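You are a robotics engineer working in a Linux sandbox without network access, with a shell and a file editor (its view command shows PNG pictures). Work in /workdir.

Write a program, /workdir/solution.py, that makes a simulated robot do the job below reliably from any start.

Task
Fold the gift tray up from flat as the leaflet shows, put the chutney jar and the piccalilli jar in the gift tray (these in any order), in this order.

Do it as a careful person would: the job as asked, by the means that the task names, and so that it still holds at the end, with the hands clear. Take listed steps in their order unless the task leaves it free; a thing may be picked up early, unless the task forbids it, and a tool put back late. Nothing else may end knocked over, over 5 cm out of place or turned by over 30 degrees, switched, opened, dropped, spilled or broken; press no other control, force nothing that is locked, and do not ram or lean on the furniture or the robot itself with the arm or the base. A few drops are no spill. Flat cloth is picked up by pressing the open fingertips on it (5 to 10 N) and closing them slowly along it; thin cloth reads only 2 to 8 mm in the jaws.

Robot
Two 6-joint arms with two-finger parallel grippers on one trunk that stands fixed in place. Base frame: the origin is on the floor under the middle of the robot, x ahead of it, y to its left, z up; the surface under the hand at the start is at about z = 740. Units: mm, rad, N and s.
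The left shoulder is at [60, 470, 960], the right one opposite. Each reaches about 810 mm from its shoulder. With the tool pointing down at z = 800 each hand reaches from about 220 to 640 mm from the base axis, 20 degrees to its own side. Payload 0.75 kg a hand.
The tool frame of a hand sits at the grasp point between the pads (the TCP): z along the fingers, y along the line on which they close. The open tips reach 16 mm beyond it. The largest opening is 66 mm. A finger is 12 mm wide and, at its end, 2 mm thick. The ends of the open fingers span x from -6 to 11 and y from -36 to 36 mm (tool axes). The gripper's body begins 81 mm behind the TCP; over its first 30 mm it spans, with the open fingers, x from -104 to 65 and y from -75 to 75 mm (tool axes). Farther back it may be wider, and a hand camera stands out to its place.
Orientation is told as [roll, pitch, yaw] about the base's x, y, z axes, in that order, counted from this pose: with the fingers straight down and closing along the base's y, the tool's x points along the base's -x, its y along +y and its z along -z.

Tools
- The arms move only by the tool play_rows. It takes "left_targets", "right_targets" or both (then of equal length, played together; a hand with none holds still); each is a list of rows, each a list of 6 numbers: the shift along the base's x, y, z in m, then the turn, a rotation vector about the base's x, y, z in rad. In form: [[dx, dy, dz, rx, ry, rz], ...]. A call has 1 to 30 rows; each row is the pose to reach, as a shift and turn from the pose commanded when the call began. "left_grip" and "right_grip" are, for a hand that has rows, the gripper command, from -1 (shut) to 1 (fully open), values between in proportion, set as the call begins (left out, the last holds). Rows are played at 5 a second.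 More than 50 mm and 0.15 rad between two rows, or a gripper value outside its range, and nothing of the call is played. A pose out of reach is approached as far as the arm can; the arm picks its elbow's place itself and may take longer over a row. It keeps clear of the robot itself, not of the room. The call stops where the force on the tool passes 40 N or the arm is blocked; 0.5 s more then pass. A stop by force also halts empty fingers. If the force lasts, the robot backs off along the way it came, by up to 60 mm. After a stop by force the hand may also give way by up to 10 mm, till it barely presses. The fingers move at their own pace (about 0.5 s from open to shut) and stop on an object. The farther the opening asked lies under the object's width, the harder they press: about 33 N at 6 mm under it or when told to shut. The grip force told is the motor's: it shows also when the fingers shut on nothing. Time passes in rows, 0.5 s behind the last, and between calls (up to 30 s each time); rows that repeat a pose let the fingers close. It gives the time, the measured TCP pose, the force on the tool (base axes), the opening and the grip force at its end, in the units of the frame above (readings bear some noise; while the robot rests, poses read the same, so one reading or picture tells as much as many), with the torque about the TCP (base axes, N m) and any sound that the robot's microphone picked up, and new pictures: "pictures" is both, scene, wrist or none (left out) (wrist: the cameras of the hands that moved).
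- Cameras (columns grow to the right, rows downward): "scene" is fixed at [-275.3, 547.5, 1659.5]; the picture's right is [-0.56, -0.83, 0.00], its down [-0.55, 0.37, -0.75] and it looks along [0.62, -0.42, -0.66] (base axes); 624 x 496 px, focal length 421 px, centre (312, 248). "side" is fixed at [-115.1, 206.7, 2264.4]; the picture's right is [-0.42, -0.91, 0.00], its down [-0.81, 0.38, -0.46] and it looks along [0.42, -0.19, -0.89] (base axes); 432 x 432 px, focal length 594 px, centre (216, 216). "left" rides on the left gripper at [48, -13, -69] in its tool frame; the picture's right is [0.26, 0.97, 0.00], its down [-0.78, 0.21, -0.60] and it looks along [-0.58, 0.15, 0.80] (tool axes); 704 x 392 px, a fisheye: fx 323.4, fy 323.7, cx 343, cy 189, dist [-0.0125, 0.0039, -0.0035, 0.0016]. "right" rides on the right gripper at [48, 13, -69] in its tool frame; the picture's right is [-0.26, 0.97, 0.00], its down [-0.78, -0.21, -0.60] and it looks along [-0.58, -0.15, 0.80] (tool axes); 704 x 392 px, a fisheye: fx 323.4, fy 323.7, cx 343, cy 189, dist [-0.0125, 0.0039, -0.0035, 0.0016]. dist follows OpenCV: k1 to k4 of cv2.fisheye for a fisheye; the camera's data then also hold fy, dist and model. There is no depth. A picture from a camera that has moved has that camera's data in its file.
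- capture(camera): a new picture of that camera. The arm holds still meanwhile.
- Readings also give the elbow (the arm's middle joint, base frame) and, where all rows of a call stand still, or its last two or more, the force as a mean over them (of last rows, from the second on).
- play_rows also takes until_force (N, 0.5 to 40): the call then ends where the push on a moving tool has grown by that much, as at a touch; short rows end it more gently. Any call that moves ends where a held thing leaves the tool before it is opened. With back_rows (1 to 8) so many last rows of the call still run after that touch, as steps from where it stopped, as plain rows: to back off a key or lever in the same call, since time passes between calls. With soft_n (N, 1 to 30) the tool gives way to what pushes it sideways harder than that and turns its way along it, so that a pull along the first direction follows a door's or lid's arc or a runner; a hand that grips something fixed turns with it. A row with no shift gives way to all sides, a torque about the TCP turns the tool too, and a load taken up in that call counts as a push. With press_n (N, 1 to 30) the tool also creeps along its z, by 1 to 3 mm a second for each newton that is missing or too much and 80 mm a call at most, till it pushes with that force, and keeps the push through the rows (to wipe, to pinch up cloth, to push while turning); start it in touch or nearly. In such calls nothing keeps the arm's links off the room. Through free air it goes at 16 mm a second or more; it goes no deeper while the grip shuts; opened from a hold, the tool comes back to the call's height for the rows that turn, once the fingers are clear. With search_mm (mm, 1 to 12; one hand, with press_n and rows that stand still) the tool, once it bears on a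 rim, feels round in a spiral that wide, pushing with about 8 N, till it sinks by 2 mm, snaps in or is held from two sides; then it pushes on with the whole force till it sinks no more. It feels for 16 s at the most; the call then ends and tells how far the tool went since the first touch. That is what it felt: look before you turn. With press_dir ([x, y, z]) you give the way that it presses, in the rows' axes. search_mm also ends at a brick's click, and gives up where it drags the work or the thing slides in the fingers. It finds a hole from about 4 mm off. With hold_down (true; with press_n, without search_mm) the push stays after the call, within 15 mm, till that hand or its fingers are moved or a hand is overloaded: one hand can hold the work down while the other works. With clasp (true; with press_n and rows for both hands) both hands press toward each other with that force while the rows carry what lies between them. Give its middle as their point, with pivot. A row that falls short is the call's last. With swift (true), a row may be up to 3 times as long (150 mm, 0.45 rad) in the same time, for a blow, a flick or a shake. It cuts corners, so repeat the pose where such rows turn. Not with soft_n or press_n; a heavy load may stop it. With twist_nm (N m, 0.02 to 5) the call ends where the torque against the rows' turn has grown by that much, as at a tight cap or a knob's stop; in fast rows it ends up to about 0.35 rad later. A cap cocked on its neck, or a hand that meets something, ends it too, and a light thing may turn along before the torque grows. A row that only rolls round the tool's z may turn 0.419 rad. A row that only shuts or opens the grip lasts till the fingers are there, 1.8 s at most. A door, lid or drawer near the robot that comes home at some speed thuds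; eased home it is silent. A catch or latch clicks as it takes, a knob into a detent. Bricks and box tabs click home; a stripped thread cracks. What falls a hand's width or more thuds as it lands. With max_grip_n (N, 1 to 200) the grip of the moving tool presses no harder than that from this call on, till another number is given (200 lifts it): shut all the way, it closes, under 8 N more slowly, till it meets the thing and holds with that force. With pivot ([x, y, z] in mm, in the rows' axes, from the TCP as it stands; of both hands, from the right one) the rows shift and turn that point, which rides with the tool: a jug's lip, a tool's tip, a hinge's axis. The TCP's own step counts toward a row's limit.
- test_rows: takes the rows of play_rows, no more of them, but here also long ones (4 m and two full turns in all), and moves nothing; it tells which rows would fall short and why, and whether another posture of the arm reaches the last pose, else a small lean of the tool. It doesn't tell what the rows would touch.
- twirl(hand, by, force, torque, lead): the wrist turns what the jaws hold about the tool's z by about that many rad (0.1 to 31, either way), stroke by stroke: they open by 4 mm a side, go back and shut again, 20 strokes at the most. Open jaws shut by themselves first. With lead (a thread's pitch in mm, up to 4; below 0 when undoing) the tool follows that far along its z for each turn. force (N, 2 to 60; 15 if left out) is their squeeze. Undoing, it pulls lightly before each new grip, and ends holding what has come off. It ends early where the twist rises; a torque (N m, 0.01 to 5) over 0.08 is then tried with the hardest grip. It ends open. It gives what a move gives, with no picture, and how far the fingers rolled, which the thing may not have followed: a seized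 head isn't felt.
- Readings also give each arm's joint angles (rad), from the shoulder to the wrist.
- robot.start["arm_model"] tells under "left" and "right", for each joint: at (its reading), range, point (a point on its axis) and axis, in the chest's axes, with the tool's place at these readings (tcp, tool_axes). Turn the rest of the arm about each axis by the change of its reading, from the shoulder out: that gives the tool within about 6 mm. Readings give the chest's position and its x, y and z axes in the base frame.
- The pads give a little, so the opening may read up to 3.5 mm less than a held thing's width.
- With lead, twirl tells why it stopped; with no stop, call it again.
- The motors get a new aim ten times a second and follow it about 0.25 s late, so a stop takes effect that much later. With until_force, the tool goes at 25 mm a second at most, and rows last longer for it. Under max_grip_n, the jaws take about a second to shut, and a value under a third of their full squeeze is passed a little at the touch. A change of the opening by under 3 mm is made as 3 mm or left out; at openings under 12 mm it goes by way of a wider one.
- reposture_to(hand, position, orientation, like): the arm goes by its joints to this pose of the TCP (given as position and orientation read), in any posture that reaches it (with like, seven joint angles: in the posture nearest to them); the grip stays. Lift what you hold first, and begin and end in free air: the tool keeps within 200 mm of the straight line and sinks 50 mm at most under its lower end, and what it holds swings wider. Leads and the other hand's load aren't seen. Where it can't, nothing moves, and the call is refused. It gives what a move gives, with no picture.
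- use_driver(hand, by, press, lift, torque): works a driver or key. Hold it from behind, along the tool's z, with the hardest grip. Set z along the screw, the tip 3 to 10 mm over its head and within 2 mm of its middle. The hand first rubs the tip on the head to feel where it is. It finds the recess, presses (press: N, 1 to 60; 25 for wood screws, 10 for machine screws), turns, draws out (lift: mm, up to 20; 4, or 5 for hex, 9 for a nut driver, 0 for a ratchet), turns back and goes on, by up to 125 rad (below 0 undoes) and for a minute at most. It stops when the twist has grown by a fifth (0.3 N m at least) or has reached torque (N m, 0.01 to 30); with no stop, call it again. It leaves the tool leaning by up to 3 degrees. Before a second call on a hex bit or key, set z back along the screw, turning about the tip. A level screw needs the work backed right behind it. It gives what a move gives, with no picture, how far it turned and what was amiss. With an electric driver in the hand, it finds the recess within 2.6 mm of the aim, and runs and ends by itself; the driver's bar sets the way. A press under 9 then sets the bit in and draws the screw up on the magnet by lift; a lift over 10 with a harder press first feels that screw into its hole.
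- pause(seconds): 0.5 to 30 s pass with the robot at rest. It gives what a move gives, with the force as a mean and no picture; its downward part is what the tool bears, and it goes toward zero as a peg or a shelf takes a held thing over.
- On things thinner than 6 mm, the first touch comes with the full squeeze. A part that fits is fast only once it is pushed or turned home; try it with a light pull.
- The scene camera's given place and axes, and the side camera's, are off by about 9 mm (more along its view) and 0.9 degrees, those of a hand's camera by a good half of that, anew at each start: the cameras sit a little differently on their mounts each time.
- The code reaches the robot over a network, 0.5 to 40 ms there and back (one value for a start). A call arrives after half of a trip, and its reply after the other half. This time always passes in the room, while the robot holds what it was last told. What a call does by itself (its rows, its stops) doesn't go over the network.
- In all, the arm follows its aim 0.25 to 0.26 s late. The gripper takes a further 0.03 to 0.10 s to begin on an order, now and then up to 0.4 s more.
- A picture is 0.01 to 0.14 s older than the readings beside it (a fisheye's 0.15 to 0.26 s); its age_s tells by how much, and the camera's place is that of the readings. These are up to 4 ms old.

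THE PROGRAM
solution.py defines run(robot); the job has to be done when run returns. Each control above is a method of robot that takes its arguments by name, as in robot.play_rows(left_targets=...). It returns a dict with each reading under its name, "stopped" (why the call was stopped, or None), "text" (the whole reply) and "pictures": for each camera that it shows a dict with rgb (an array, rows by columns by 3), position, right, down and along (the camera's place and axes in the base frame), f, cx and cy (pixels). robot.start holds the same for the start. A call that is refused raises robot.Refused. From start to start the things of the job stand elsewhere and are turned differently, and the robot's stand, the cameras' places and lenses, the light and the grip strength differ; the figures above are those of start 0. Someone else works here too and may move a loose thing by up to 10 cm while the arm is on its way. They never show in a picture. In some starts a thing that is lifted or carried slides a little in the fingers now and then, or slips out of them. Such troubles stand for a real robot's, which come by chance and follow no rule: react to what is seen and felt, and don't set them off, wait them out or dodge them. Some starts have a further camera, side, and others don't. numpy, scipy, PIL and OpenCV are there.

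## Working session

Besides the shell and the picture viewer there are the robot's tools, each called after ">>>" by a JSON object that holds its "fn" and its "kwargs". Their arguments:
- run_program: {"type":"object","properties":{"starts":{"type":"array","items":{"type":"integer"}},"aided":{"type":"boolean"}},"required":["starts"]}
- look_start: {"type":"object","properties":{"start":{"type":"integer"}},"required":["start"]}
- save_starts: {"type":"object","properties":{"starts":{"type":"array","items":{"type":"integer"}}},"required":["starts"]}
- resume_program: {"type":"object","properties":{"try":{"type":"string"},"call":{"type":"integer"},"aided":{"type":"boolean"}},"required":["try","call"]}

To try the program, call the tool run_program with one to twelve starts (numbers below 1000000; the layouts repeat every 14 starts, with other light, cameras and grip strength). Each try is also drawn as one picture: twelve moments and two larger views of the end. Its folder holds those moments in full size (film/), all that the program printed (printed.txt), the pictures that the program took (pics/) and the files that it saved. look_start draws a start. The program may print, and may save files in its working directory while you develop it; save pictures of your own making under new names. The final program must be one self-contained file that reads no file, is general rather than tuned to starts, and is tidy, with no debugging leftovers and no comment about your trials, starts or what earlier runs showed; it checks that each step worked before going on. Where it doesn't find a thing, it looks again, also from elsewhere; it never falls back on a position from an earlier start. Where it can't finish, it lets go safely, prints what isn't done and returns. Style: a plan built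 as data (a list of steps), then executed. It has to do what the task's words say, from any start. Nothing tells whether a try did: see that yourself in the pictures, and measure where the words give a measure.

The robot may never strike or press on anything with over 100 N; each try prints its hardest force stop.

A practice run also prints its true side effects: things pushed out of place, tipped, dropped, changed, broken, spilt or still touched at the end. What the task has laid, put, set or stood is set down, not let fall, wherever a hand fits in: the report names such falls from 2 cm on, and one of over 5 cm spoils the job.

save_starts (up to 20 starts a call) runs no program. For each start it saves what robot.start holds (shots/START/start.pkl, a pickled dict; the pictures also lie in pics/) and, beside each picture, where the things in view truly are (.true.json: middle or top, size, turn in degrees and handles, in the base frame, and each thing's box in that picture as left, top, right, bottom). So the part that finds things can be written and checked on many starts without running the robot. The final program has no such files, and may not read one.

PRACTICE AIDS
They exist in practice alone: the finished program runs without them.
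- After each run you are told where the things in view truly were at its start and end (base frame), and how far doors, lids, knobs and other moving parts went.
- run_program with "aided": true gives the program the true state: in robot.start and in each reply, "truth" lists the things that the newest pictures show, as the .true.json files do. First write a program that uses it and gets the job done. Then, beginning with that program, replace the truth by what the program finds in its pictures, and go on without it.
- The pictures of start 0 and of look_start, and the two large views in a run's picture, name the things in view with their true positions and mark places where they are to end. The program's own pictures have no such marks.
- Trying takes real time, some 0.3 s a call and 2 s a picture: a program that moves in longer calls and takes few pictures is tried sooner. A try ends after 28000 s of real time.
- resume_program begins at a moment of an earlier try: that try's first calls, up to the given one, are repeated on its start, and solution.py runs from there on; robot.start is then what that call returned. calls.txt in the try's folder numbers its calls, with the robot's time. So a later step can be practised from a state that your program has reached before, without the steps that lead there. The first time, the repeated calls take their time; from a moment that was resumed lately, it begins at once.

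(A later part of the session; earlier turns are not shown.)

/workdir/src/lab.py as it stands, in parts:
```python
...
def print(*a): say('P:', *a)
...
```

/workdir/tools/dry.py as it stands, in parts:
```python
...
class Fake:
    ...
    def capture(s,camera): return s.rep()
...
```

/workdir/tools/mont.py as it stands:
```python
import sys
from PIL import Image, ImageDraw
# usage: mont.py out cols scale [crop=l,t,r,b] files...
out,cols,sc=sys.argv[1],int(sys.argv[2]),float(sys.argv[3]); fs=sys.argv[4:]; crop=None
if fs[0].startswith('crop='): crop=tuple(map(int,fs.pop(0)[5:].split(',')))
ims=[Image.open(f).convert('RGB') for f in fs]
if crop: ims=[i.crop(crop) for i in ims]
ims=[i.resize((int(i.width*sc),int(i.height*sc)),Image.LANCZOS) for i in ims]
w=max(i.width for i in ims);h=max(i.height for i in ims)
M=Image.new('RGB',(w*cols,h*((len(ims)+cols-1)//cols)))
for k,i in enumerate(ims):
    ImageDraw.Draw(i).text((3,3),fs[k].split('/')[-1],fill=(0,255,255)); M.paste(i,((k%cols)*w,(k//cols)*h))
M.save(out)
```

View /workdir/runs/049_start126/film.png

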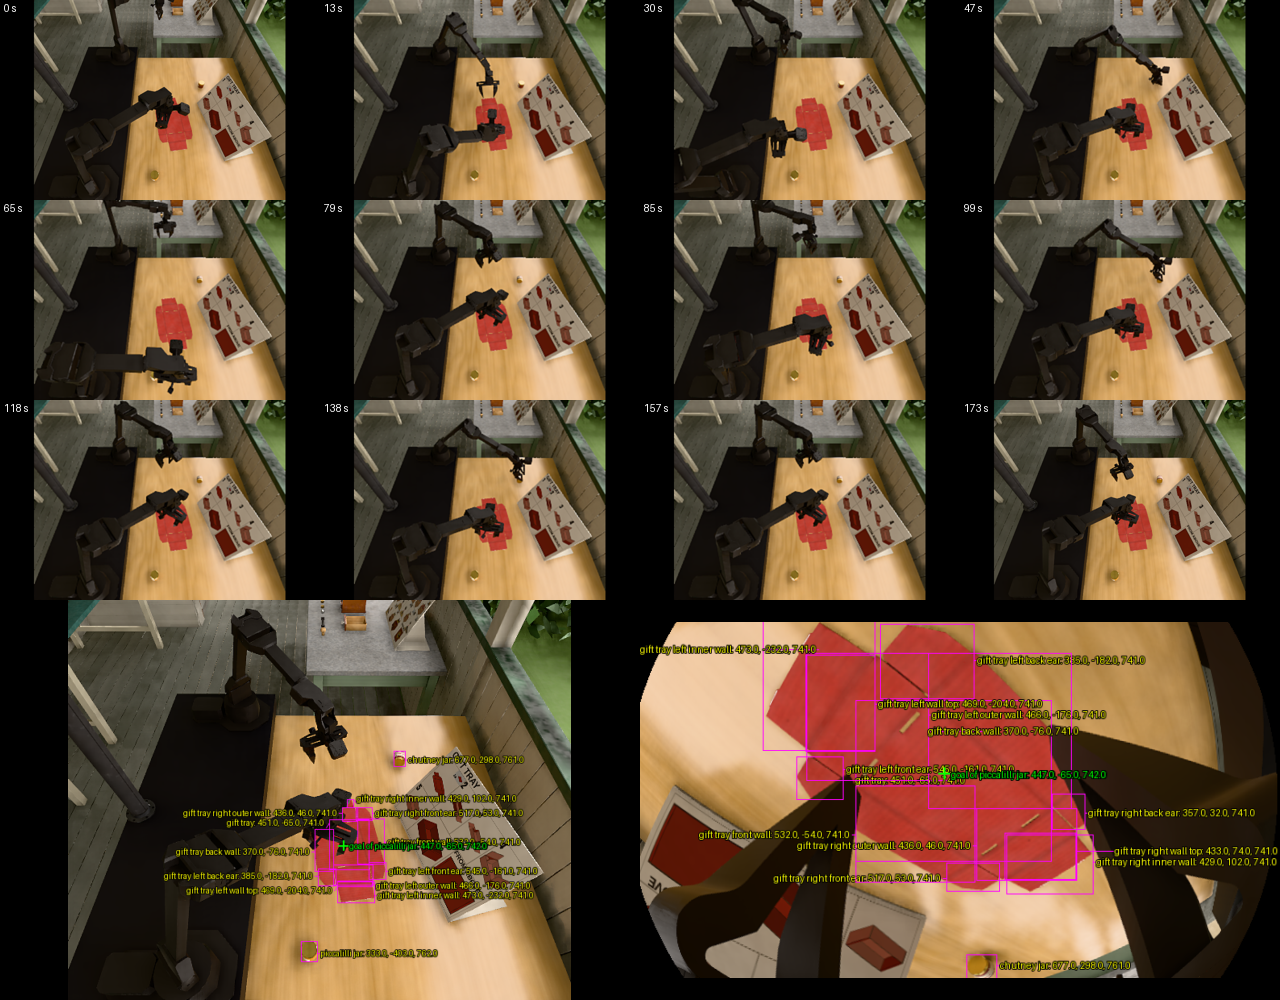

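```bash
cd /workdir
cat src/g_jars.py src/h_plan.py; ls runs/049_start126/pics; cat runs/049_start126/calls.txt | cut -c1-200
```

```text
# ----------------------------------------------------------------------------
# The jars. They are numbered from left to right as they are first found.
# ----------------------------------------------------------------------------

# Where the hands go to look for jars, one after another: x, y to the hand's side, z, yaw.
JAR_LOOKOUTS = ((400, 470, 1010, -85), (265, 330, 1000, 0), (470, 330, 1000, 55),
                (400, 200, 1000, -50), (430, 330, 1010, -160), (300, 150, 1000, -10))
TABLE_AREA = (195, -620), (780, 620)
PLATFORM = (195, 835)  # the robot's own top reaches over the table to this x, up to this z
PARKING = ((430, 420), (510, 420), (350, 430), (430, 490))  # to either side
SURE_LID = 0.42
GRASP_HEIGHT = 16.0  # of the fingertips over a jar's foot
LOW_LIFT, HIGH_LIFT = 8.0, 74.0  # how high a jar is carried over the table, and over the tray's walls


def search_jars(job, known):
    """Looks around till the jars that are not among the known places are found; returns their places."""
    rig, found = job.rig, []
    for lookout in JAR_LOOKOUTS:
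        rig.travel({hand: mirrored(hand, *lookout) for hand in HANDS}, grip=BOTH_OPEN, pictures="wrist")
        lids = [lid for hand in HANDS for lid in find_lids(rig.view(hand), *TABLE_AREA, 2.5)]
        for x, y, score in sorted(lids, key=lambda lid: -lid[2]):
            if score > SURE_LID and all(np.linalg.norm(other - (x, y)) > 35 for other in known + found):
                found.append(vec(x, y))
        if len(known + found) >= 2:
            return found[:2 - len(known)]
    raise Trouble("a jar is not in sight")


def find_jars(job):
    job.jars = sorted(search_jars(job, []), key=lambda place: -place[1])


def lid_near(job, hand, place, within, others):
    """The place of the lid that the hand's camera sees near that place, or None."""
    lids = find_lids(job.rig.view(hand), place - within, place + within, 1.5 if within < 80 else 2.0)
    return next((vec(x, y) for x, y, score in lids
                 if score > SURE_LID and all(np.linalg.norm(other - (x, y)) > 25 for other in others)), None)


def at_jar(place, yaw, tilt, lift=0.0):
    return fingertip_at((*place, TABLE + GRASP_HEIGHT + lift), about_z(yaw) @ about_y(-tilt))


def under_hand(where):
    return carry(where, vec(-3, 0, -16))[:2]


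def choose_grasp(job, place, others):
    """The hand, yaw and tilt that reach a jar most upright and clear of the things around it."""
    hand = "left" if place[1] > 0 else "right"
    away = np.degrees(np.arctan2(*(place - shoulder(hand)[:2])[::-1]))

    def ease(choice):
        margin = min(reach_margin(hand, at_jar(place, *choice, lift)) for lift in (0, 100))
        points = gripper_points(at_jar(place, *choice), OPEN)
        room = [np.maximum(points[:, 0] - PLATFORM[0], points[:, 2] - PLATFORM[1]).min()]
        room += [np.maximum(np.linalg.norm(points[:, :2] - other, axis=1) - JAR_RADIUS,
                            points[:, 2] - TABLE - JAR_HEIGHT).min() for other in others]
        x, y, z = np.abs(carry(inverse(job.card), points)).T
        if job.angles["wall", 1] > 45:
            room.append(np.maximum(np.abs(np.maximum(x - 83, y - WALL_HINGE)), z - 54).min())
        return 5 * min(margin, 12) + 3 * min(*room, 15) - abs(choice[1]) - 0.1 * abs(choice[0] - away)

    return hand, *max(product(away + np.arange(-135, 136, 15), (0, 12, -12, 24, 36)), key=ease)


def approach_jar(job, number):
    """Brings an open hand over the jar, following it if it has been moved. Returns the hand, yaw and tilt."""
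    rig, others = job.rig, [place for index, place in enumerate(job.jars) if index != number]
    for _ in range(4):
        place = job.jars[number]
        hand, yaw, tilt = choose_grasp(job, place, others)
        hover = at_jar(place, yaw, tilt, 85)
        rig.travel({hand: hover, OTHER[hand]: mirrored(OTHER[hand], 390, 240, 920, -80)},
                   grip=BOTH_OPEN, max_grip_n=FULL_GRIP)
        seen = lid_near(job, hand, place, 60, others)
        if seen is not None and np.linalg.norm(seen - place) < 15:
            job.jars[number] = seen
            job.unseen.discard(number)
            return hand, yaw, tilt
        job.jars[number] = search_jars(job, others)[0] if seen is None else seen
    raise Trouble("the jar does not stay where it is seen")


@contextmanager
def jar_in_hand(job, number, hand, yaw, tilt):
    """Lifts the jar that is under the hand, to be carried to just over its new place, and then sets it down.

    If something goes wrong on the way, it is taken back to where it stood.
    """
    rig, place = job.rig, job.jars[number]

    def set_down():
        if rig.opening(hand) < 34:
            raise Slipped("the jar has left the fingers")
        gap = max(rig.now(hand)[2, 3] - taken_at, 0)
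        rig.move({hand: [shifted(rig.aim(hand), 0, 0, -gap - 6)]}, pace=4, rest=2)
        job.jars[number] = under_hand(rig.aim(hand))
        rig.grip(hand, 58, rest=3)
        rig.rise([hand], 85)
        rig.grip(hand, OPEN, rest=1)
        seen = lid_near(job, hand, job.jars[number], 40, [job.jars[1 - number]])
        if seen is not None:
            job.jars[number] = seen
            job.unseen.discard(number)

    def take_back():
        here, back = rig.now(hand), at_jar(place, yaw, tilt, HIGH_LIFT)
        try:
            rig.move({hand: [shifted(here, 0, 0, back[2, 3] - here[2, 3])]}, pace=12, rest=0)
            rig.move({hand: swing(hand, rig.aim(hand), back) + [at_jar(place, yaw, tilt, LOW_LIFT)]}, pace=12, rest=0)
        except Trouble:  # then it is lowered where it is, till it stands on something
            here = rig.now(hand)
            rig.move({hand: [shifted(here, 0, 0, back[2, 3] - HIGH_LIFT - here[2, 3])]}, pace=5, until_force=15)
            raise

    job.unseen.add(number)
    rig.move({hand: [at_jar(place, yaw, tilt, 45)]}, pace=14, rest=0)
    rig.move({hand: [at_jar(place, yaw, tilt)]}, pace=4, rest=2, until_force=15)
    if rig.grip(hand, 0, 20, rest=6) < 34:
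        raise Trouble("the fingers shut on nothing")
    taken_at = rig.now(hand)[2, 3]
    try:
        rig.move({hand: [at_jar(place, yaw, tilt, LOW_LIFT)]}, pace=8, rest=0)
        yield
    except Slipped:
        job.jars[number] = under_hand(rig.now(hand))
        raise
    except Trouble:
        take_back()
        set_down()
        raise
    set_down()


def is_handy(job, place, margin=0):
    """Whether the place is out of the way of the blank and of the folding hands, and in easy reach."""
    way = np.linspace(job.card[:2, 3], ENDS_PLACE[:2], 9)
    hand = "left" if place[1] > 0 else "right"
    return (np.linalg.norm(way - place, axis=1).min() > 275 + margin
            and (abs(place[0] - ENDS_PLACE[0] - END_Y) > 95 or abs(place[1]) > 398)
            and np.linalg.norm(place - shoulder(hand)[:2]) < 570)


def jar_is_handy(job, number):
    return number not in job.unseen and is_handy(job, job.jars[number])


def set_aside(job, number, hand, yaw, tilt):
    """Moves the jar that is under the hand, just over the table, to the nearest free spot at its side."""
    spots = [vec(x, y * SIDE[hand]) for x, y in PARKING]
    spot = min((spot for spot in spots if np.linalg.norm(spot - job.jars[1 - number]) > 75),
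               key=lambda spot: (not is_handy(job, spot, 15), np.linalg.norm(spot - job.jars[number])))
    with jar_in_hand(job, number, hand, yaw, tilt):
        job.rig.move({hand: swing(hand, job.rig.aim(hand), at_jar(spot, yaw, tilt, LOW_LIFT))}, pace=18)


def park_jar(job, number):
    grasp = approach_jar(job, number)
    if not jar_is_handy(job, number):
        set_aside(job, number, *grasp)


def in_tray_axes(job, place):
    return carry(inverse(job.card), (*place, TABLE))[:2]


def jar_in_tray(job, number):
    return number not in job.unseen and all(np.abs(in_tray_axes(job, job.jars[number])) < (64, 38))


def free_spot(job, number, hand):
    """Where in the tray the jar is to stand, and the yaw at which the jaws close across the tray."""
    station = Station(job, hand, "end")
    x = 36 * station.sign
    if jar_in_tray(job, 1 - number):
        taken = in_tray_axes(job, job.jars[1 - number])[0]
        x = -np.copysign(np.clip(62 - abs(taken), 36, 52), taken)
    return carry(job.card, (x, 0, 0))[:2], heading(job.card) + station.facing + 180


def pack_jar(job, number):
    """Carries the jar low till it nears something, looks at the tray again, and lifts the jar in."""
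    hand, yaw, tilt = approach_jar(job, number)
    if jar_in_tray(job, number):
        return
    if tilt > 12:  # too far off to be taken upright enough
        return set_aside(job, number, hand, yaw, tilt)
    rig, stop = job.rig, job.jars[number]
    for spot in np.linspace(stop, free_spot(job, number, hand)[0], 40):
        if all(np.abs(in_tray_axes(job, spot)) < (140, 112)) or np.linalg.norm(spot - job.jars[1 - number]) < 75:
            break
        stop = spot
    with jar_in_hand(job, number, hand, yaw, tilt):
        rig.move({hand: [at_jar(stop, yaw, tilt, LOW_LIFT)]}, pace=18)
        if not job.find([OTHER[hand]]):
            raise Trouble("the tray is not where it was last seen")
        goal, goal_yaw = free_spot(job, number, hand)
        over = at_jar(goal, goal_yaw, tilt, HIGH_LIFT)
        rig.move({hand: [at_jar(stop, yaw, tilt, HIGH_LIFT)]}, pace=14, rest=0)
        rig.move({hand: swing(hand, rig.aim(hand), over)}, pace=18)
        rig.move({hand: [at_jar(goal, goal_yaw, tilt, CARD + LOW_LIFT)]}, pace=5, rest=0, until_force=15)


# ----------------------------------------------------------------------------
# The plan
# ----------------------------------------------------------------------------

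# A step's action is repeated, `tries` times at most, till `done` holds. Both get the job and
# the step's `given` values. With a `place`, the tray is first brought back there if it has strayed.
Step = namedtuple("Step", "title action done given place tries", defaults=((), None, 3))


def for_both_hands(title, action, done, *given, **more):
    return [Step(f"{title} on the {hand}", action, done, (hand, *given), **more) for hand in ("right", "left")]


def for_both_jars(title, action, done, **more):
    return [Step(title.format(name), action, done, (number,), **more) for number, name in enumerate(("left", "right"))]


PLAN = [
    Step("find the flat tray", survey, lambda job: job.card is not None),
    Step("find the jars", find_jars, lambda job: len(job.jars) == 2, tries=2),
    *for_both_jars("clear the {} jar out of the way", park_jar, jar_is_handy, tries=4),
    *[step for hand, place in WALL_PLACE.items() for step in (
        Step(f"turn a long wall to the {hand} hand", bring_tray, in_place, (place,), tries=7),
        Step(f"lift the edge of the long wall on the {hand}", crack_crease, edge_lifted, (hand, "wall"), place, 10),
        Step(f"raise the long wall on the {hand}", raise_wall, wall_stands, (hand,), place))],
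    Step("turn the tray's ends to the hands", bring_tray, in_place, (ENDS_PLACE,), tries=4),
    *for_both_hands("lift the edge of the flap", crack_crease, edge_lifted, "flap", place=ENDS_PLACE, tries=8),
    *for_both_hands("fold in the ears", fold_ears, lambda job, hand: not open_ears(job, hand), place=ENDS_PLACE),
    Step("square the long walls", square_walls, lambda job, hand: walls_square(job), ("left",), ENDS_PLACE),
    *for_both_hands("lift the end", lift_end, end_lifted, place=ENDS_PLACE),
    *for_both_hands("roll over and lock the end", close_end, end_closed, place=ENDS_PLACE),
    *for_both_jars("put the {} jar in the tray", pack_jar, jar_in_tray, place=ENDS_PLACE, tries=4),
]


def way_out(hand, here):
    """Back along the fingers and up; where the arm is too short for that, the hand comes upright meanwhile."""
    tilt = rotvec(here[:3, :3] @ about_z(-heading(here)))
    for share in (0, 0.3, 0.6, 1):
        back = pose(here[:3, 3], turn(-share * tilt) @ here[:3, :3]) @ pose((0, 0, 40))
        way = [back, shifted(back, 0, 0, max(0, TABLE + 130 - back[2, 3]))]
        if min(reach_margin(hand, at) for at in way) > 3:
            break
    return way


def let_go(job):
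    """Eases the jaws of each hand that is down at the work, and draws it back."""
    rig = job.rig
    for _, hand in product(range(3), HANDS):
        if rig.now(hand)[2, 3] < TABLE + 115:
            with suppress(Trouble):
                rig.move({hand: [shifted(rig.now(hand), 0, 0, 2)]})
                rig.grip(hand, min(rig.opening(hand) + 10, OPEN))
                rig.move({hand: way_out(hand, rig.now(hand))}, pace=15, rest=0)


def attempt(job, action, *given):
    """Tries an action once, then looks at the tray."""
    try:
        action(job, *given)
    except Trouble as trouble:
        print(f"  {trouble}")
        let_go(job)
    if job.card is not None:
        job.inspect()


def carry_out(job, step):
    for _ in range(step.tries):
        if step.done(job, *step.given):
            return True
        print(step.title)
        for _ in range(3):
            if step.place and not in_place(job, step.place, 22, 12):
                attempt(job, bring_tray, step.place)
        attempt(job, step.action, *step.given)
    return step.done(job, *step.given)


def run(robot):
    job, left = Job(robot), list(PLAN)
    try:
        while left and carry_out(job, left[0]):
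            left.pop(0)
    except (Trouble, robot.Refused) as trouble:
        print(f"  {trouble}")
        with suppress(robot.Refused):
            let_go(job)
    print("Not done: " + "; ".join(step.title for step in left) if left else "The tray is folded and holds both jars.")
000_left.json
000_left.png
000_right.json
000_right.png
000_scene.json
000_scene.png
000_side.json
000_side.png
003_left.json
003_left.png
003_right.json
003_right.png
004_left.json
004_left.png
004_right.json
004_right.png
005_left.json
005_left.png
005_right.json
005_right.png
007_left.json
007_left.png
007_right.json
007_right.png
008_left.json
008_left.png
008_right.json
008_right.png
010_left.json
010_left.png
010_right.json
010_right.png
011_left.json
011_left.png
011_right.json
011_right.png
013_left.json
013_left.png
013_right.json
013_right.png
016_left.json
016_left.png
024_left.json
024_left.png
024_right.json
024_right.png
027_left.json
027_left.png
028_left.json
028_left.png
028_right.json
028_right.png
030_left.json
030_left.png
030_right.json
030_right.png
031_left.json
031_left.png
031_right.json
031_right.png
033_left.json
033_left.png
033_right.json
033_right.png
035_left.json
035_left.png
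035_right.json
035_right.png
037_left.json
037_left.png
037_right.json
037_right.png
039_left.json
039_left.png
039_right.json
039_right.png
042_left.json
042_left.png
043_left.json
043_left.png
043_right.json
043_right.png
044_left.json
044_left.png
044_right.json
044_right.png
046_left.json
046_left.png
046_right.json
046_right.png
047_left.json
047_left.png
047_right.json
047_right.png
049_left.json
049_left.png
049_right.json
049_right.png
050_left.json
050_left.png
050_right.json
050_right.png
052_left.json
052_left.png
052_right.json
052_right.png
055_left.json
055_left.png
056_left.json
056_left.png
056_right.json
056_right.png
057_left.json
057_left.png
057_right.json
057_right.png
059_left.json
059_left.png
059_right.json
059_right.png
060_left.json
060_left.png
060_right.json
060_right.png
062_left.json
062_left.png
062_right.json
062_right.png
063_left.json
063_left.png
063_right.json
063_right.png
065_left.json
065_left.png
065_right.json
065_right.png
1 6.6 s play_rows
2 7.9 s play_rows
3 10.5 s play_rows
4 12.8 s play_rows
5 17.4 s play_rows
6 21.2 s play_rows
7 25.4 s play_rows
8 30.1 s play_rows
9 34.3 s play_rows
10 38.9 s play_rows
11 38.9 s capture
12 40.1 s play_rows
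13 43.4 s play_rows
14 47.4 s play_rows
15 48.3 s play_rows
16 49.4 s play_rows
17 51.5 s play_rows
18 55.6 s play_rows
19 60.0 s play_rows
20 60.0 s capture
21 64.8 s play_rows
22 69.5 s play_rows
23 73.3 s play_rows
24 79.2 s play_rows
25 84.8 s play_rows
26 90.8 s play_rows
27 94.7 s play_rows
28 99.0 s play_rows
29 99.0 s capture
30 103.9 s play_rows
31 108.5 s play_rows
32 112.3 s play_rows
33 118.1 s play_rows
34 123.9 s play_rows
35 130.0 s play_rows
36 133.8 s play_rows
37 138.3 s play_rows
38 138.3 s capture
39 143.1 s play_rows
40 147.7 s play_rows
41 151.5 s play_rows
42 157.2 s play_rows
43 162.7 s play_rows
44 168.7 s play_rows
45 172.6 s play_rows
```

```bash
cd /workdir; cat src/c_kin.py src/d_rig.py src/e_job.py
```

```text
# ----------------------------------------------------------------------------
# The arms' geometry. Six joints: waist, shoulder, elbow, roll, pitch, roll.
# ----------------------------------------------------------------------------

UPPER_ARM, FOREARM, WRIST = vec(59.55, 0, 300), 300.0, 199.7
TOOL_FLIP = np.diag([-1.0, 1.0, -1.0])
JOINT_AXES = np.array([(0, 0, 1), (0, 1, 0), (0, 1, 0)] * 2, float)
JOINT_AXES[5] = (0, 0, 1)
JOINT_STIFFNESS = vec(43, 265, 227, 10.4, 37.1, 10.4)  # N m a radian


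def shoulder(hand):
    return vec(60, 470 * SIDE[hand], 960)


def joints_for(hand, target):
    """The joint angles that put the hand frame there."""
    tool = target[:3, :3] @ TOOL_FLIP
    wrist = target[:3, 3] - WRIST * tool[:, 2] - shoulder(hand)
    upper, crook = np.linalg.norm(UPPER_ARM), np.arctan2(UPPER_ARM[0], UPPER_ARM[2])
    bend = np.arccos(np.clip((wrist @ wrist - upper ** 2 - FOREARM ** 2) / (2 * upper * FOREARM), -1, 1))
    waist = np.arctan2(wrist[1], wrist[0])
    lean = (np.arctan2(np.hypot(wrist[0], wrist[1]), wrist[2])
            - np.arctan2(FOREARM * np.sin(bend), upper + FOREARM * np.cos(bend)))
    rest = (turn([0, 0, waist]) @ turn([0, lean + bend, 0])).T @ tool
    return vec(waist, lean - crook, bend + crook, np.arctan2(rest[1, 2], rest[0, 2]),
               np.arccos(np.clip(rest[2, 2], -1, 1)), np.arctan2(rest[2, 1], -rest[2, 0]))


def chain(hand, joints):
    """The hand frame at these joint angles, and a point and the axis of each joint."""
    links = (vec(0, 0, 0), UPPER_ARM, vec(0, 0, FOREARM), vec(0, 0, 0), vec(0, 0, WRIST), vec(0, 0, 0))
    point, rotation, points, axes = shoulder(hand), np.eye(3), [], []
    for angle, axis, link in zip(joints, JOINT_AXES, links):
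        points.append(point)
        axes.append(rotation @ axis)
        rotation = rotation @ turn(axis * angle)
        point = point + rotation @ link
    return pose(point, rotation @ TOOL_FLIP), np.array(points), np.array(axes)


def joint_torques(hand, joints, point, force):
    """What a force (N) at a point asks of each joint (N m)."""
    _, points, axes = chain(hand, joints)
    return (np.cross(point - points, force) * axes).sum(1) / 1000


def pressing(hand, target, force, point):
    """The pose to aim at so that the springy joints push with that force where the point meets something."""
    joints = joints_for(hand, target)
    return chain(hand, joints + joint_torques(hand, joints, point, np.array(force, float)) / JOINT_STIFFNESS)[0]


def reach_margin(hand, target):
    """How far the pose is from the arm's limits, in mm (a degree counts as 4 mm)."""
    wrist = target[:3, 3] + WRIST * target[:3, 2] - shoulder(hand)
    joints = joints_for(hand, target)
    angles = min(1.2 - joints[1], 3.0 - abs(joints[3]), joints[4] - 0.12, 2.15 - joints[4], 3.0 - abs(joints[5]))
    return min(594 - np.linalg.norm(wrist), 4 * np.degrees(angles))


# The gripper as boxes in the hand frame: rail, motor, camera bracket, hand camera.
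BODY_BOXES = np.array([((-22, -76, 75), (22, 76, 100)), ((-36, -36, 100), (36, 36, 230)),
                       ((30, -23, 88), (106, 23, 135)), ((-66, -23, 60), (-22, 23, 92))], float)
BODY_POINTS = np.concatenate([
    np.stack(np.meshgrid(*[np.linspace(a, b, int((b - a) / 22) + 2) for a, b in zip(*box)]), -1).reshape(-1, 3)
    for box in BODY_BOXES])
FINGER_POINTS = np.array([(x, y, z) for z, xs, ys in ((-16, (-8, 2), (0, 2)), (0, (-11, 8), (2, 9)),
                                                      (16, (-15, 13), (3, 16)), (32, (-19, 19), (5, 23)),
                                                      (50, (-31, 0, 27), (5, 28)), (70, (-22, 0, 22), (5, 28)))
                          for x in xs for y in ys], float)


def gripper_points(where, opening):
    return carry(where, np.concatenate([BODY_POINTS] + [on_finger(FINGER_POINTS, side, opening) for side in (1, -1)]))


# ----------------------------------------------------------------------------
# Moving and looking. Poses given to the rig are true ones: it makes up for the
# offsets of the joint readings, the joints' friction and the arm's droop.
# ----------------------------------------------------------------------------

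OPEN = 66.0
FULL_GRIP = 200
ROW_LIMITS = 48, 0.145  # mm and rad
JOINT_SLACK = vec(2.7, 11.5, 7, 2, 3, 0) / 1000  # how far each joint trails its aim


class Trouble(Exception):
    """Something did not go as planned."""


class Slipped(Trouble):
    """What a hand held has left it."""


class Arm:
    def __init__(self, hand, reply):
        self.hand = hand
        self.offsets = np.zeros(6)  # true joint angles less the readings
        self.droop = vec(-4, 0, -2.5)  # outward, sideways, up
        self.sag = np.radians([0, 1.3, 0])  # and the turn about these ways
        self.mount = None
        self.restart(reply)
        if np.linalg.norm(rotvec(self.command[:3, :3])) < 0.06:  # it has sagged from a level command
            self.command = pose(self.command[:3, 3])

    def restart(self, reply):
        """After a stop the robot's command is the pose that it reads."""
        self.command = read_pose(reply, self.hand)
        self.joints, self.lag = joints_for(self.hand, self.command), np.zeros(6)

    def aim(self):
        return chain(self.hand, self.joints + self.offsets)[0]

    def true_pose(self, reply):
        return chain(self.hand, joints_for(self.hand, read_pose(reply, self.hand)) + self.offsets)[0]

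    def lead(self, target):
        """The next command, such that the hand comes to the target."""
        joints = joints_for(self.hand, target) - self.offsets
        self.lag = np.clip(self.lag + 5 * (joints - self.joints), -JOINT_SLACK, JOINT_SLACK)
        self.joints = joints
        ahead, waist = chain(self.hand, joints + self.lag)[0], turn([0, 0, joints[0]])
        return pose(ahead[:3, 3] - waist @ self.droop, turn(-waist @ self.sag) @ ahead[:3, :3])

    def learn_droop(self, reply):
        reached, meant = read_pose(reply, self.hand), chain(self.hand, self.joints)[0]
        waist = turn([0, 0, self.joints[0]])
        self.droop = self.droop + 0.7 * np.clip(waist.T @ (reached - meant)[:3, 3], -6, 6)
        self.sag = self.sag + 0.7 * np.clip(waist.T @ rotvec(reached[:3, :3] @ meant[:3, :3].T), -0.03, 0.03)


def row_count(start, end, pace, spin=0.13):
    angle = np.linalg.norm(rotvec(end[:3, :3] @ start[:3, :3].T))
    return int(np.ceil(max(np.linalg.norm(end[:3, 3] - start[:3, 3]) / pace, angle / spin, 1e-3)))


def straight(start, end, count):
    spin = rotvec(end[:3, :3] @ start[:3, :3].T)
    return [pose(start[:3, 3] + (end[:3, 3] - start[:3, 3]) * share, turn(spin * share) @ start[:3, :3])
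            for share in np.arange(1, count + 1) / count]


def in_step(paths, *limits):
    """Cuts {hand: [start, poses...]} into rows within the limits, such that the hands pass their poses together."""
    rows = {hand: path[:1] for hand, path in paths.items()}
    for index in range(1, max(map(len, paths.values()))):
        goals = {hand: path[min(index, len(path) - 1)] for hand, path in paths.items()}
        count = max(row_count(rows[hand][-1], goals[hand], *limits) for hand in paths)
        for hand in paths:
            rows[hand] += straight(rows[hand][-1], goals[hand], count)
    return {hand: path[1:] for hand, path in rows.items()}


def swing(hand, start, end):
    """Poses from start to end on which the joints turn evenly and the hand's height does too."""
    first, last = joints_for(hand, start), joints_for(hand, end)
    count = int(np.ceil(np.abs(last - first).max() / 0.04)) + 1
    fine = []
    for share in np.arange(1, count + 1) / count:
        here = chain(hand, first + (last - first) * share)[0]
        fine.append(pose(start[:3, 3] + (end[:3, 3] - start[:3, 3]) * share, here[:3, :3]))
    kept = [start]
    for here, following in zip(fine, fine[1:]):
        if row_count(kept[-1], following, 28) > 1:
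            kept.append(here)
    return kept[1:] + [end]


class Rig:
    def __init__(self, robot):
        self.robot, self.reply = robot, robot.start
        self.arms = {hand: Arm(hand, self.reply) for hand in HANDS}
        self.clicks = 0

    def note(self, reply):
        self.reply = reply
        self.clicks += str(reply.get("heard")).count("click")

    def now(self, hand):
        return self.arms[hand].true_pose(self.reply)

    def aim(self, hand):
        return self.arms[hand].aim()

    def opening(self, hand):
        return self.reply[hand + "_gripper_width"]

    def move(self, paths, pace=28, rest=1, grip=None, pictures=None, **options):
        """Plays {hand: [poses]} together at `pace` mm a row, then `rest` still rows.

        grip is {hand: opening in mm}. A move that is stopped raises Trouble.
        """
        aims = in_step({hand: [self.aim(hand), *path] for hand, path in paths.items()}, pace)
        for hand, rows in aims.items():
            if min(reach_margin(hand, row) for row in rows) < min(0, reach_margin(hand, self.aim(hand)) - 2):
                raise Trouble(f"the {hand} hand cannot reach there")
        commands = in_step({hand: [self.arms[hand].command, *map(self.arms[hand].lead, rows + rows[-1:] * rest)]
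                            for hand, rows in aims.items()}, *ROW_LIMITS)
        options.update({hand + "_grip": 2 * opening / OPEN - 1 for hand, opening in (grip or {}).items()})
        total = len(commands[hand])
        for first in range(0, total, 30):
            if pictures and first + 30 >= total:
                options["pictures"] = pictures
            self.play({hand: rows[first:first + 30] for hand, rows in commands.items()}, **options)

    def play(self, commands, **options):
        for hand, rows in commands.items():
            begin = self.arms[hand].command
            options[hand + "_targets"] = [[*((row[:3, 3] - begin[:3, 3]) / 1000).tolist(),
                                           *rotvec(row[:3, :3] @ begin[:3, :3].T).tolist()] for row in rows]
        self.note(self.robot.play_rows(**options))
        for hand, rows in commands.items():
            self.arms[hand].command = rows[-1]
        stop = self.reply["stopped"] or ("out of reach" if "out of reach" in self.reply["text"] else None)
        if stop:
            for arm in self.arms.values():
                arm.restart(self.reply)
            raise (Slipped if "left the tool" in stop else Trouble)(stop)

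    def travel(self, goals, **options):
        """Takes hands through free air to {hand: pose or [poses]}."""
        paths = {}
        for hand, goal in goals.items():
            stations = [self.aim(hand)] + (goal if isinstance(goal, list) else [goal])
            paths[hand] = [row for leg in zip(stations, stations[1:]) for row in swing(hand, *leg)]
        self.move(paths, **options)
        for hand in goals:
            self.arms[hand].learn_droop(self.reply)

    def grip(self, hand, opening, force=FULL_GRIP, rest=2):
        self.move({hand: [self.aim(hand)]}, grip={hand: opening}, max_grip_n=force, rest=rest)
        return self.opening(hand)

    def rise(self, hands, height=75):
        """Takes the push off the hands, and lifts them straight up."""
        self.move({hand: [shifted(self.now(hand), 0, 0, z) for z in (0, 15, height)] for hand in hands},
                  pace=20, rest=0)

    def wait(self, seconds):
        self.note(self.robot.pause(seconds=seconds))

    def view(self, hand):
        """A picture of that hand's camera, placed where it truly is, with the grippers masked."""
        arm = self.arms[hand]
        pictures = self.reply.get("pictures") or {}
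        view = View(pictures.get(hand) or self.robot.capture(camera=hand)["pictures"][hand])
        given = inverse(read_pose(self.reply, hand)) @ view.pose
        if arm.mount is None:
            arm.mount = calibrate_mount(view, given, self.opening(hand))
        view.mount = given if arm.mount is None else arm.mount
        view.pose = self.now(hand) @ view.mount
        for which in HANDS:
            parts = [on_finger(part, side, self.opening(which))
                     for part in (FINGER_BLADE, FINGER_HEEL) for side in (1, -1)]
            if which != hand:
                parts += [np.array(list(product(*box.T))) for box in BODY_BOXES]
            for part in parts:
                view.cover(carry(inverse(view.pose) @ self.now(which), part), 3)
        return view


def solve_offsets(sightings, card):
    """The joint offsets of both arms, the card's pose, and how ill they fit, from sightings of the still card.

    A sighting is (hand, joint readings, the card in the hand frame, its covariance).
    """
    spread = np.tile(np.radians([1.2, 1.2, 1.5, 3.5, 3.5, 3.5]), 2)
    roughness = np.diag(np.concatenate([[0.7] * 3, np.radians([0.3] * 3)]) ** 2)

    def misses(values):
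        offsets = dict(zip(HANDS, (values[:12] * spread).reshape(2, 6)))
        place, result = on_table(*values[12:]), [values[:12]]
        for hand, joints, seen, covariance in sightings:
            here = chain(hand, joints + offsets[hand])[0]
            miss = unnudge(inverse(here @ seen) @ place)
            result.append(np.linalg.solve(np.linalg.cholesky(covariance + roughness), miss))
            result.append((here[:3, 3] - chain(hand, joints)[0][:3, 3]) / 12)
        return np.concatenate(result)

    first = np.concatenate([np.zeros(12), card[:2, 3], [heading(card)]])
    values = least_squares(misses, least_squares(misses, first).x, loss="soft_l1", f_scale=2).x
    return (dict(zip(HANDS, (values[:12] * spread).reshape(2, 6))), on_table(*values[12:]),
            np.sqrt(np.mean(misses(values) ** 2)))


# ----------------------------------------------------------------------------
# What is known of the tray and the jars, and looking at the tray
# ----------------------------------------------------------------------------

BOTH_OPEN = dict.fromkeys(HANDS, OPEN)

# Where the hands go to look at the tray, one after another till it is found: x, y to the hand's side, z, yaw.
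LOOKOUTS = ((375, 165, 905, -65), (400, 200, 950, -50), (400, 230, 1020, -90), (290, 170, 1000, -25))

# Further looks at the flat blank, to bring each joint into play: shift from the blank, z, yaw, tilt, roll.
STANCES = ((-10, 130, 850, -60, 15, 0), (0, 110, 835, -85, 40, 0), (-40, 115, 835, -90, 45, 90))


def mirrored(hand, x, y, z, yaw, tilt=0):
    """A pose given for the left hand, or its mirror image for the right one."""
    return pose((x, y * SIDE[hand], z), about_z(yaw * SIDE[hand]) @ about_y(-tilt))


class Job:
    def __init__(self, robot):
        self.rig = Rig(robot)
        self.card, self.angles = None, dict(FLAT)
        self.shift = 5.0  # how far the card may have moved since it was last seen
        self.doubts = {}  # how far creases may be off their angles
        self.tabs_home = {1: 0, -1: 0}
        # The tilt that has one fingertip on the card and the other on the table.
        self.lean = {(hand, kind): tilt for hand in HANDS for kind, tilt in (("wall", 2.1), ("flap", 1.6))}
        self.jars = []  # their places
        self.unseen = set()  # the jars that were not seen since they were last handled

    def expect(self, angles, spread):
        self.angles.update(angles)
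        self.doubts.update(dict.fromkeys(angles, spread))

    def look(self, hands, ears=()):
        """Matches the card to those hands' pictures. Returns whether it was seen.

        An ear that is folded in has no part in the outline. The given ones are sought by their rims,
        and with two pictures so are those in doubt.
        """
        views = [self.rig.view(hand) for hand in hands]
        card, angles = match_roughly(views, self.card, self.angles, self.doubts, self.shift)
        free = {**{name: 2.5 for name in CREASES if abs(angles[name]) > 3}, **self.doubts}
        fit = Fit(views, card, angles, free, 4.0)
        if fit.count < (80 if len(views) > 1 else 20) or fit.share < 0.6:
            return False
        self.card, self.angles, self.shift = fit.card, fit.angles, 5.0
        self.doubts = {name: doubt for name, doubt in fit.doubt.items() if doubt > 3}
        for ear in ears or [name for name in self.doubts if name[0] == "ear" and len(views) > 1]:
            angle = ear_angle(views, fit.cards, fit.angles, ear)
            if angle is not None:
                self.angles[ear] = angle
                self.doubts.pop(ear, None)
        return True

    def check(self, hand, ears=()):
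        """A close look with the hand that is at work."""
        if not self.look([hand], ears):
            raise Trouble("the tray is not as it was last seen")

    def find(self, hands):
        """Looks for the tray in those hands' pictures, ever farther from where it was."""
        for self.shift in (min(self.shift, 25.0), 40.0, 90.0):
            if self.look(hands):
                return True
        return False

    def inspect(self):
        """Looks at the tray with both hands; where it is not found, from elsewhere."""
        for lookout in LOOKOUTS:
            self.rig.travel({hand: mirrored(hand, *lookout) for hand in HANDS},
                            grip=BOTH_OPEN, max_grip_n=FULL_GRIP, pictures="wrist")
            if self.find(HANDS):
                return
            self.doubts = {name: 2 * self.doubts.get(name, 5) for name in CREASES if abs(self.angles[name]) > 3}
        raise Trouble("the tray is not in sight")


def survey(job):
    """Finds the flat blank and, from several looks at it, the offsets of the arms' joint readings."""
    rig = job.rig
    for lookout in LOOKOUTS[1:]:
        rig.travel({hand: mirrored(hand, *lookout) for hand in HANDS}, grip=BOTH_OPEN, pictures="wrist")
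        card, match = search_blank([rig.view(hand) for hand in HANDS])
        if match > 0.45:
            break
    else:
        raise Trouble("the flat tray is not in sight")
    x, y = np.clip(card[:2, 3], (380, -50), (420, 50))
    sightings = []
    for stance in (None, *STANCES):
        if stance:
            dx, dy, z, yaw, tilt, roll = stance
            rig.travel({hand: shifted(mirrored(hand, dx, dy, z, yaw, tilt), x, y, 0) @ pose(rotation=about_z(roll * s))
                        for hand, s in SIDE.items()}, pictures="wrist")
        for hand in HANDS:
            fit = Fit([rig.view(hand)], card, FLAT, {}, 0.01, (25, 25, 15, 4, 4, 6), (40, 25, 15, 8, 5, 3, 2))
            if fit.count >= 50 and fit.share > 0.7:
                sightings.append((hand, joints_for(hand, read_pose(rig.reply, hand)),
                                  inverse(rig.now(hand)) @ fit.cards[0], fit.covariance))
        offsets, card, misfit = solve_offsets(sightings, card)
        for hand in HANDS:
            rig.arms[hand].offsets = offsets[hand]
    if misfit > 1.5 or any(sum(sighting[0] == hand for sighting in sightings) < 3 for hand in HANDS):
        raise Trouble("the looks at the flat tray do not agree")
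    job.card = card
```

```bash
cd /workdir; R=runs/049_start126/pics; python3 tools/mont.py /tmp/m.png 3 0.62 $R/010_left.png $R/011_left.png $R/013_left.png $R/016_left.png $R/024_left.png $R/027_left.png $R/028_left.png $R/030_left.png $R/031_left.png $R/033_left.png $R/035_left.png $R/037_left.png; cat $R/027_left.json | head -40; ls runs/049_start126; cat tools/jarset.py | head -60
```

```text
{"position": [600.1, 259.0, 874.0], "right": [0.1897, 0.9788, -0.0772], "down": [0.3464, 0.0069, 0.9381], "along": [0.9188, -0.2046, -0.3377], "f": 323.4, "cx": 343.0, "cy": 189.0, "fy": 323.7, "dist": [-0.0125, 0.0039, -0.0035, 0.0016], "model": "fisheye", "age_s": 0.233}calls.txt
film
film.png
pics
printed.txt
solution.py
exec(open('/workdir/tools/ld.py').read())
import os
def jarcases(runs,maxn=400):
    for run in runs:
        L=loadlog(run); J={}
        for e in L:
            for t in e['r'].get('truth') or []:
                if t['name'].endswith(' jar'): J[t['name']]=t['centre']
            hs=[c for c in e['r']['pictures'] if c in HANDS]
            if not hs or e['n']>maxn: continue
            j=jobat(L,e['n'])
            for h in hs:
                if j.rig.opening(h)>45: yield run,e['n'],h,j,dict(J)
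```

View /tmp/m.png

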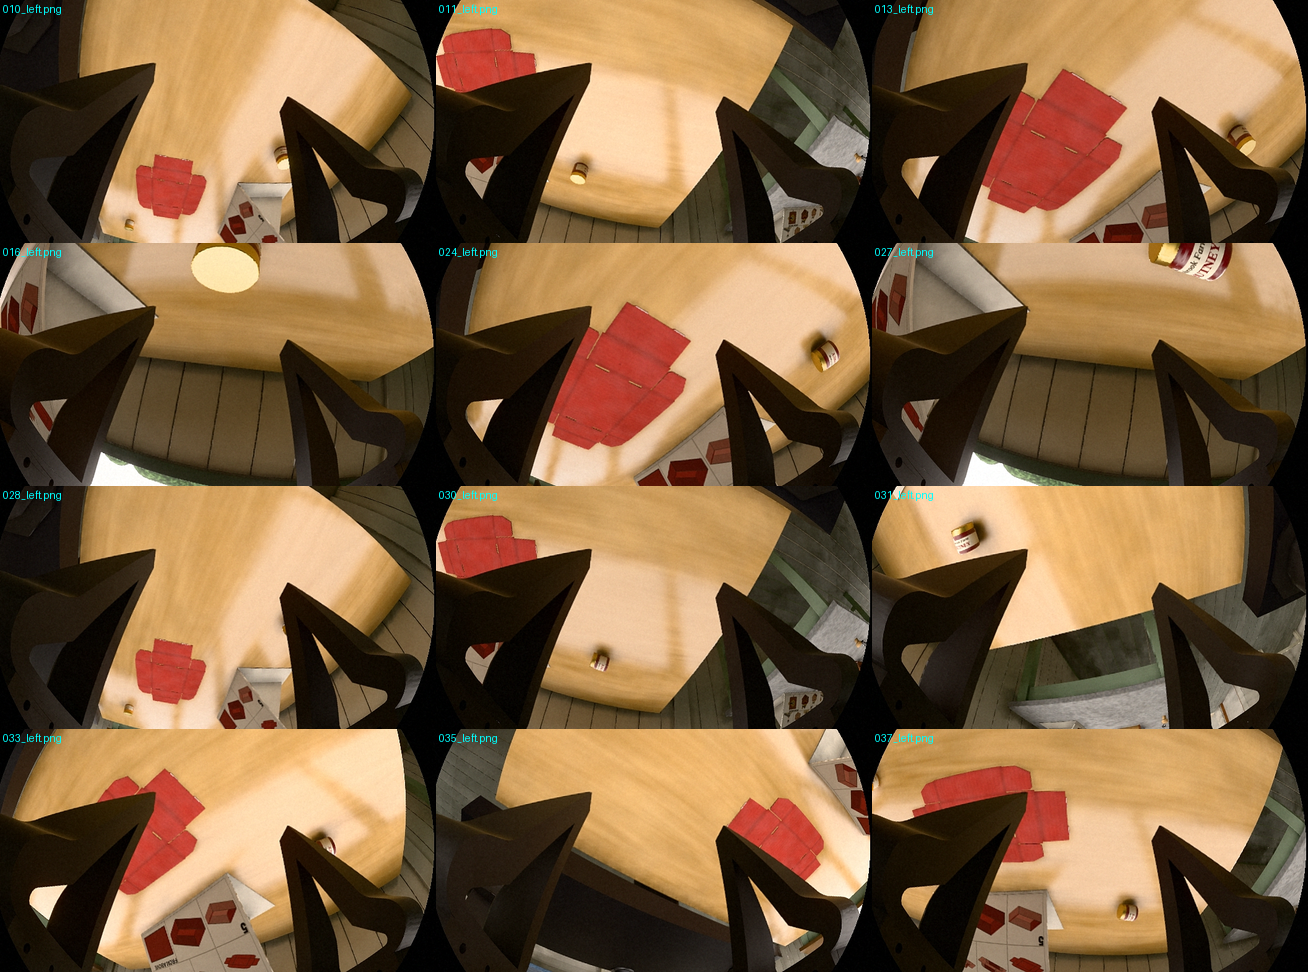

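```bash
cd /workdir; cat > solution.py <<'E'
def run(robot):
    r = robot.start
    print({k: r[k] for k in ("left_position", "left_orientation", "left_contact_force", "left_gripper_width", "stopped")})
    print(r["text"][:300])
    for c in ("left", "scene"):
        q = robot.capture(camera=c)
        for t in q.get("truth") or []:
            if "chutney" in t["name"]:
                print(c, t)
E
cat tools/mk.sh; cat src/lab.py | head -80
```

```text
#!/bin/bash
# usage: mk.sh [exp/state.py] exp/eN.py   (development build)
cd /workdir; cat src/[a-k]_*.py src/lab.py "$@" > solution.py; python3 -m py_compile solution.py && echo built

# ---- development harness (not part of the final program) ----
import pickle, base64, traceback, builtins, time as _time
np.set_printoptions(precision=1, suppress=True, linewidth=220)
Ry, Rz = about_y, about_z
LOG, MARKS, OUT = [], [], []
def say(*a): OUT.append(' '.join(str(x) for x in a))
def print(*a): say('P:', *a)
class Spy:
    def __init__(s, robot, n): s.robot, s.n, s.start, s.Refused, s.job, s.T, s.fresh = robot, n, robot.start, robot.Refused, None, {}, {}
    def __getattr__(s, name):
        f = getattr(s.robot, name)
        def call(**kw):
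            r = f(**kw); s.n += 1
            if name != 'capture': s.fresh = {}
            new = {t['name'].replace('gift tray ', ''): t for t in r.get('truth') or []} if r.get('pictures') else {}
            s.T.update(new); s.fresh.update(new)
            if r.get('heard'): say('   heard', s.n, r['heard'])
            keep = {k: v for k, v in r.items() if k != 'pictures'}
            keep['pictures'] = {c: {**p, 'rgb': cv2.imencode('.png', np.asarray(p['rgb']))[1]} for c, p in (r.get('pictures') or {}).items()}
            LOG.append(dict(n=s.n, name=name, kw=kw, r=keep, state=snapshot(s.job), line=len(OUT)))
            return r
        return call
def snapshot(job):
    return pickle.dumps(({k: v for k, v in job.__dict__.items() if k != 'rig'}, {h: a.__dict__ for h, a in job.rig.arms.items()},
                         {k: v for k, v in job.rig.reply.items() if k not in ('pictures', 'truth', 'arm_model')}))
def mark(job, tag):
    MARKS.append((tag, job.rig.robot.n, snapshot(job))); say('##', tag, 'call', job.rig.robot.n, 't=%.0f' % job.rig.reply['time'])
_Job = Job
def Job(robot):
    R = globals().get('RESUME')
    spy = Spy(robot, R[1] if R else 0); job = _Job(spy); spy.job = job
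    if R:
        a, b, c = pickle.loads(base64.b64decode(R[2])); job.__dict__.update(a); job.rig.reply = c
        for h in HANDS: job.rig.arms[h].__dict__.update(b[h])
    return job
SHORT = {'front wall': 'W-', 'back wall': 'W+', 'left front ear': 'e--', 'left back ear': 'e-+', 'right front ear': 'e+-', 'right back ear': 'e++',
         'left outer wall': 'E-', 'right outer wall': 'E+', 'left wall top': 'T-', 'right wall top': 'T+', 'left inner wall': 'F-', 'right inner wall': 'F+'}
def true_state(job):
    """truth in the job's frame: (card pose, angles)"""
    T = job.rig.robot.T; g = T['gift tray']; P = on_table(g['centre'][0], g['centre'][1], g['yaw'])
    if not hasattr(job, 'flip'):
        job.flip = 1 if abs(wrap(heading(job.card) - g['yaw'])) < 90 else -1
        job.bridge = job.card @ inverse(P @ pose((0, 0, 0), Rz(90 - 90 * job.flip)))
    sg = {'+': job.flip, '-': -job.flip}; kinds = {'W': 'wall', 'e': 'ear', 'E': 'end', 'T': 'top', 'F': 'flap'}
    angles = {(kinds[k[0]], *[sg[c] for c in k[1:]]): T[n]['now'] for n, k in SHORT.items() if n in T}
    return job.bridge @ P @ pose((0, 0, 0), Rz(90 - 90 * job.flip)), angles
def short(n): return {'wall': 'W', 'ear': 'e', 'end': 'E', 'top': 'T', 'flap': 'F'}[n[0]] + ''.join('+' if v > 0 else '-' for v in n[1:])
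def brief(angles, est=None):
    return ' '.join('%s=%.0f%s' % (short(n), a, '(%+.0f)' % (est[n] - a) if est and abs(est[n] - a) > 2.5 else '') for n, a in sorted(angles.items()) if abs(a) > 1.5 or est and abs(est[n] - a) > 2.5)
def peek(job, tag=''):
    spy = job.rig.robot; spy.capture(camera='scene')
    if 'gift tray' not in spy.T: return
    P, A = true_state(job)
    say('   T', spy.n, tag, P[:2, 3], '%.0f' % heading(P), brief(A)); return P, A
_look, _Fit, FITS = _Job.look, Fit, []
def Fit(*a, **k): FITS[:] = [_Fit(*a, **k)]; return FITS[0]
Fit._outline = _Fit._outline
def look(job, hands, ears=()):
    ok = _look(job, hands, ears); f = FITS[0]; spy = job.rig.robot; head = '   L%d %s %s %d %.2f' % (spy.n, ''.join(h[0] for h in hands), 'ok' if ok else 'FAIL', f.count, f.share)
    if 'gift tray' in spy.T:
        P, A = true_state(job); d = unnudge(inverse(P) @ f.card)[[0, 1, 5]] * (1, 1, 57.3)
        say(head, '(%.0f %.0f %.0f)' % (*P[:2, 3], heading(P)), 'err', d, brief(A, job.angles) if len(hands) > 1 or not ok or ears else '')
    else: say(head, '(%.0f %.0f %.0f)' % (*job.card[:2, 3], heading(job.card)), brief(job.angles) if len(hands) > 1 else '')
    return ok
_Job.look = look
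_solve = solve_offsets
def solve_offsets(s, c):
    r = _solve(s, c); say('   offsets', len(s), 'misfit %.2f' % r[2]); return r
_find = find_lids
def find_lids(view, *a, **k):
    r = _find(view, *a, **k); J = [t['centre'] for n, t in SPY[0].fresh.items() if n.endswith(' jar')]
    say('   lids%d' % SPY[0].n, *['(%.0f %.0f %.2f%s)' % (*l, ''.join(' err %.0f %.0f' % (l[0] - c[0], l[1] - c[1]) for c in J if np.hypot(l[0] - c[0], l[1] - c[1]) < 30)) for l in r if l[2] > .25], 'true', *['%.0f,%.0f,%.0f' % tuple(c) for c in J]); return r
SPY = []
_carry_out = carry_out
def carry_out(job, step):
    SPY[:] = [job.rig.robot]; i = [s.title for s in PLAN].index(step.title); R = globals().get('RESUME')
    if R and i < int(R[0]): return True
    if i >= globals().get('STOP', 99): return False
    if i == 1: job.card is None or 'gift tray' not in job.rig.robot.T or true_state(job)
```

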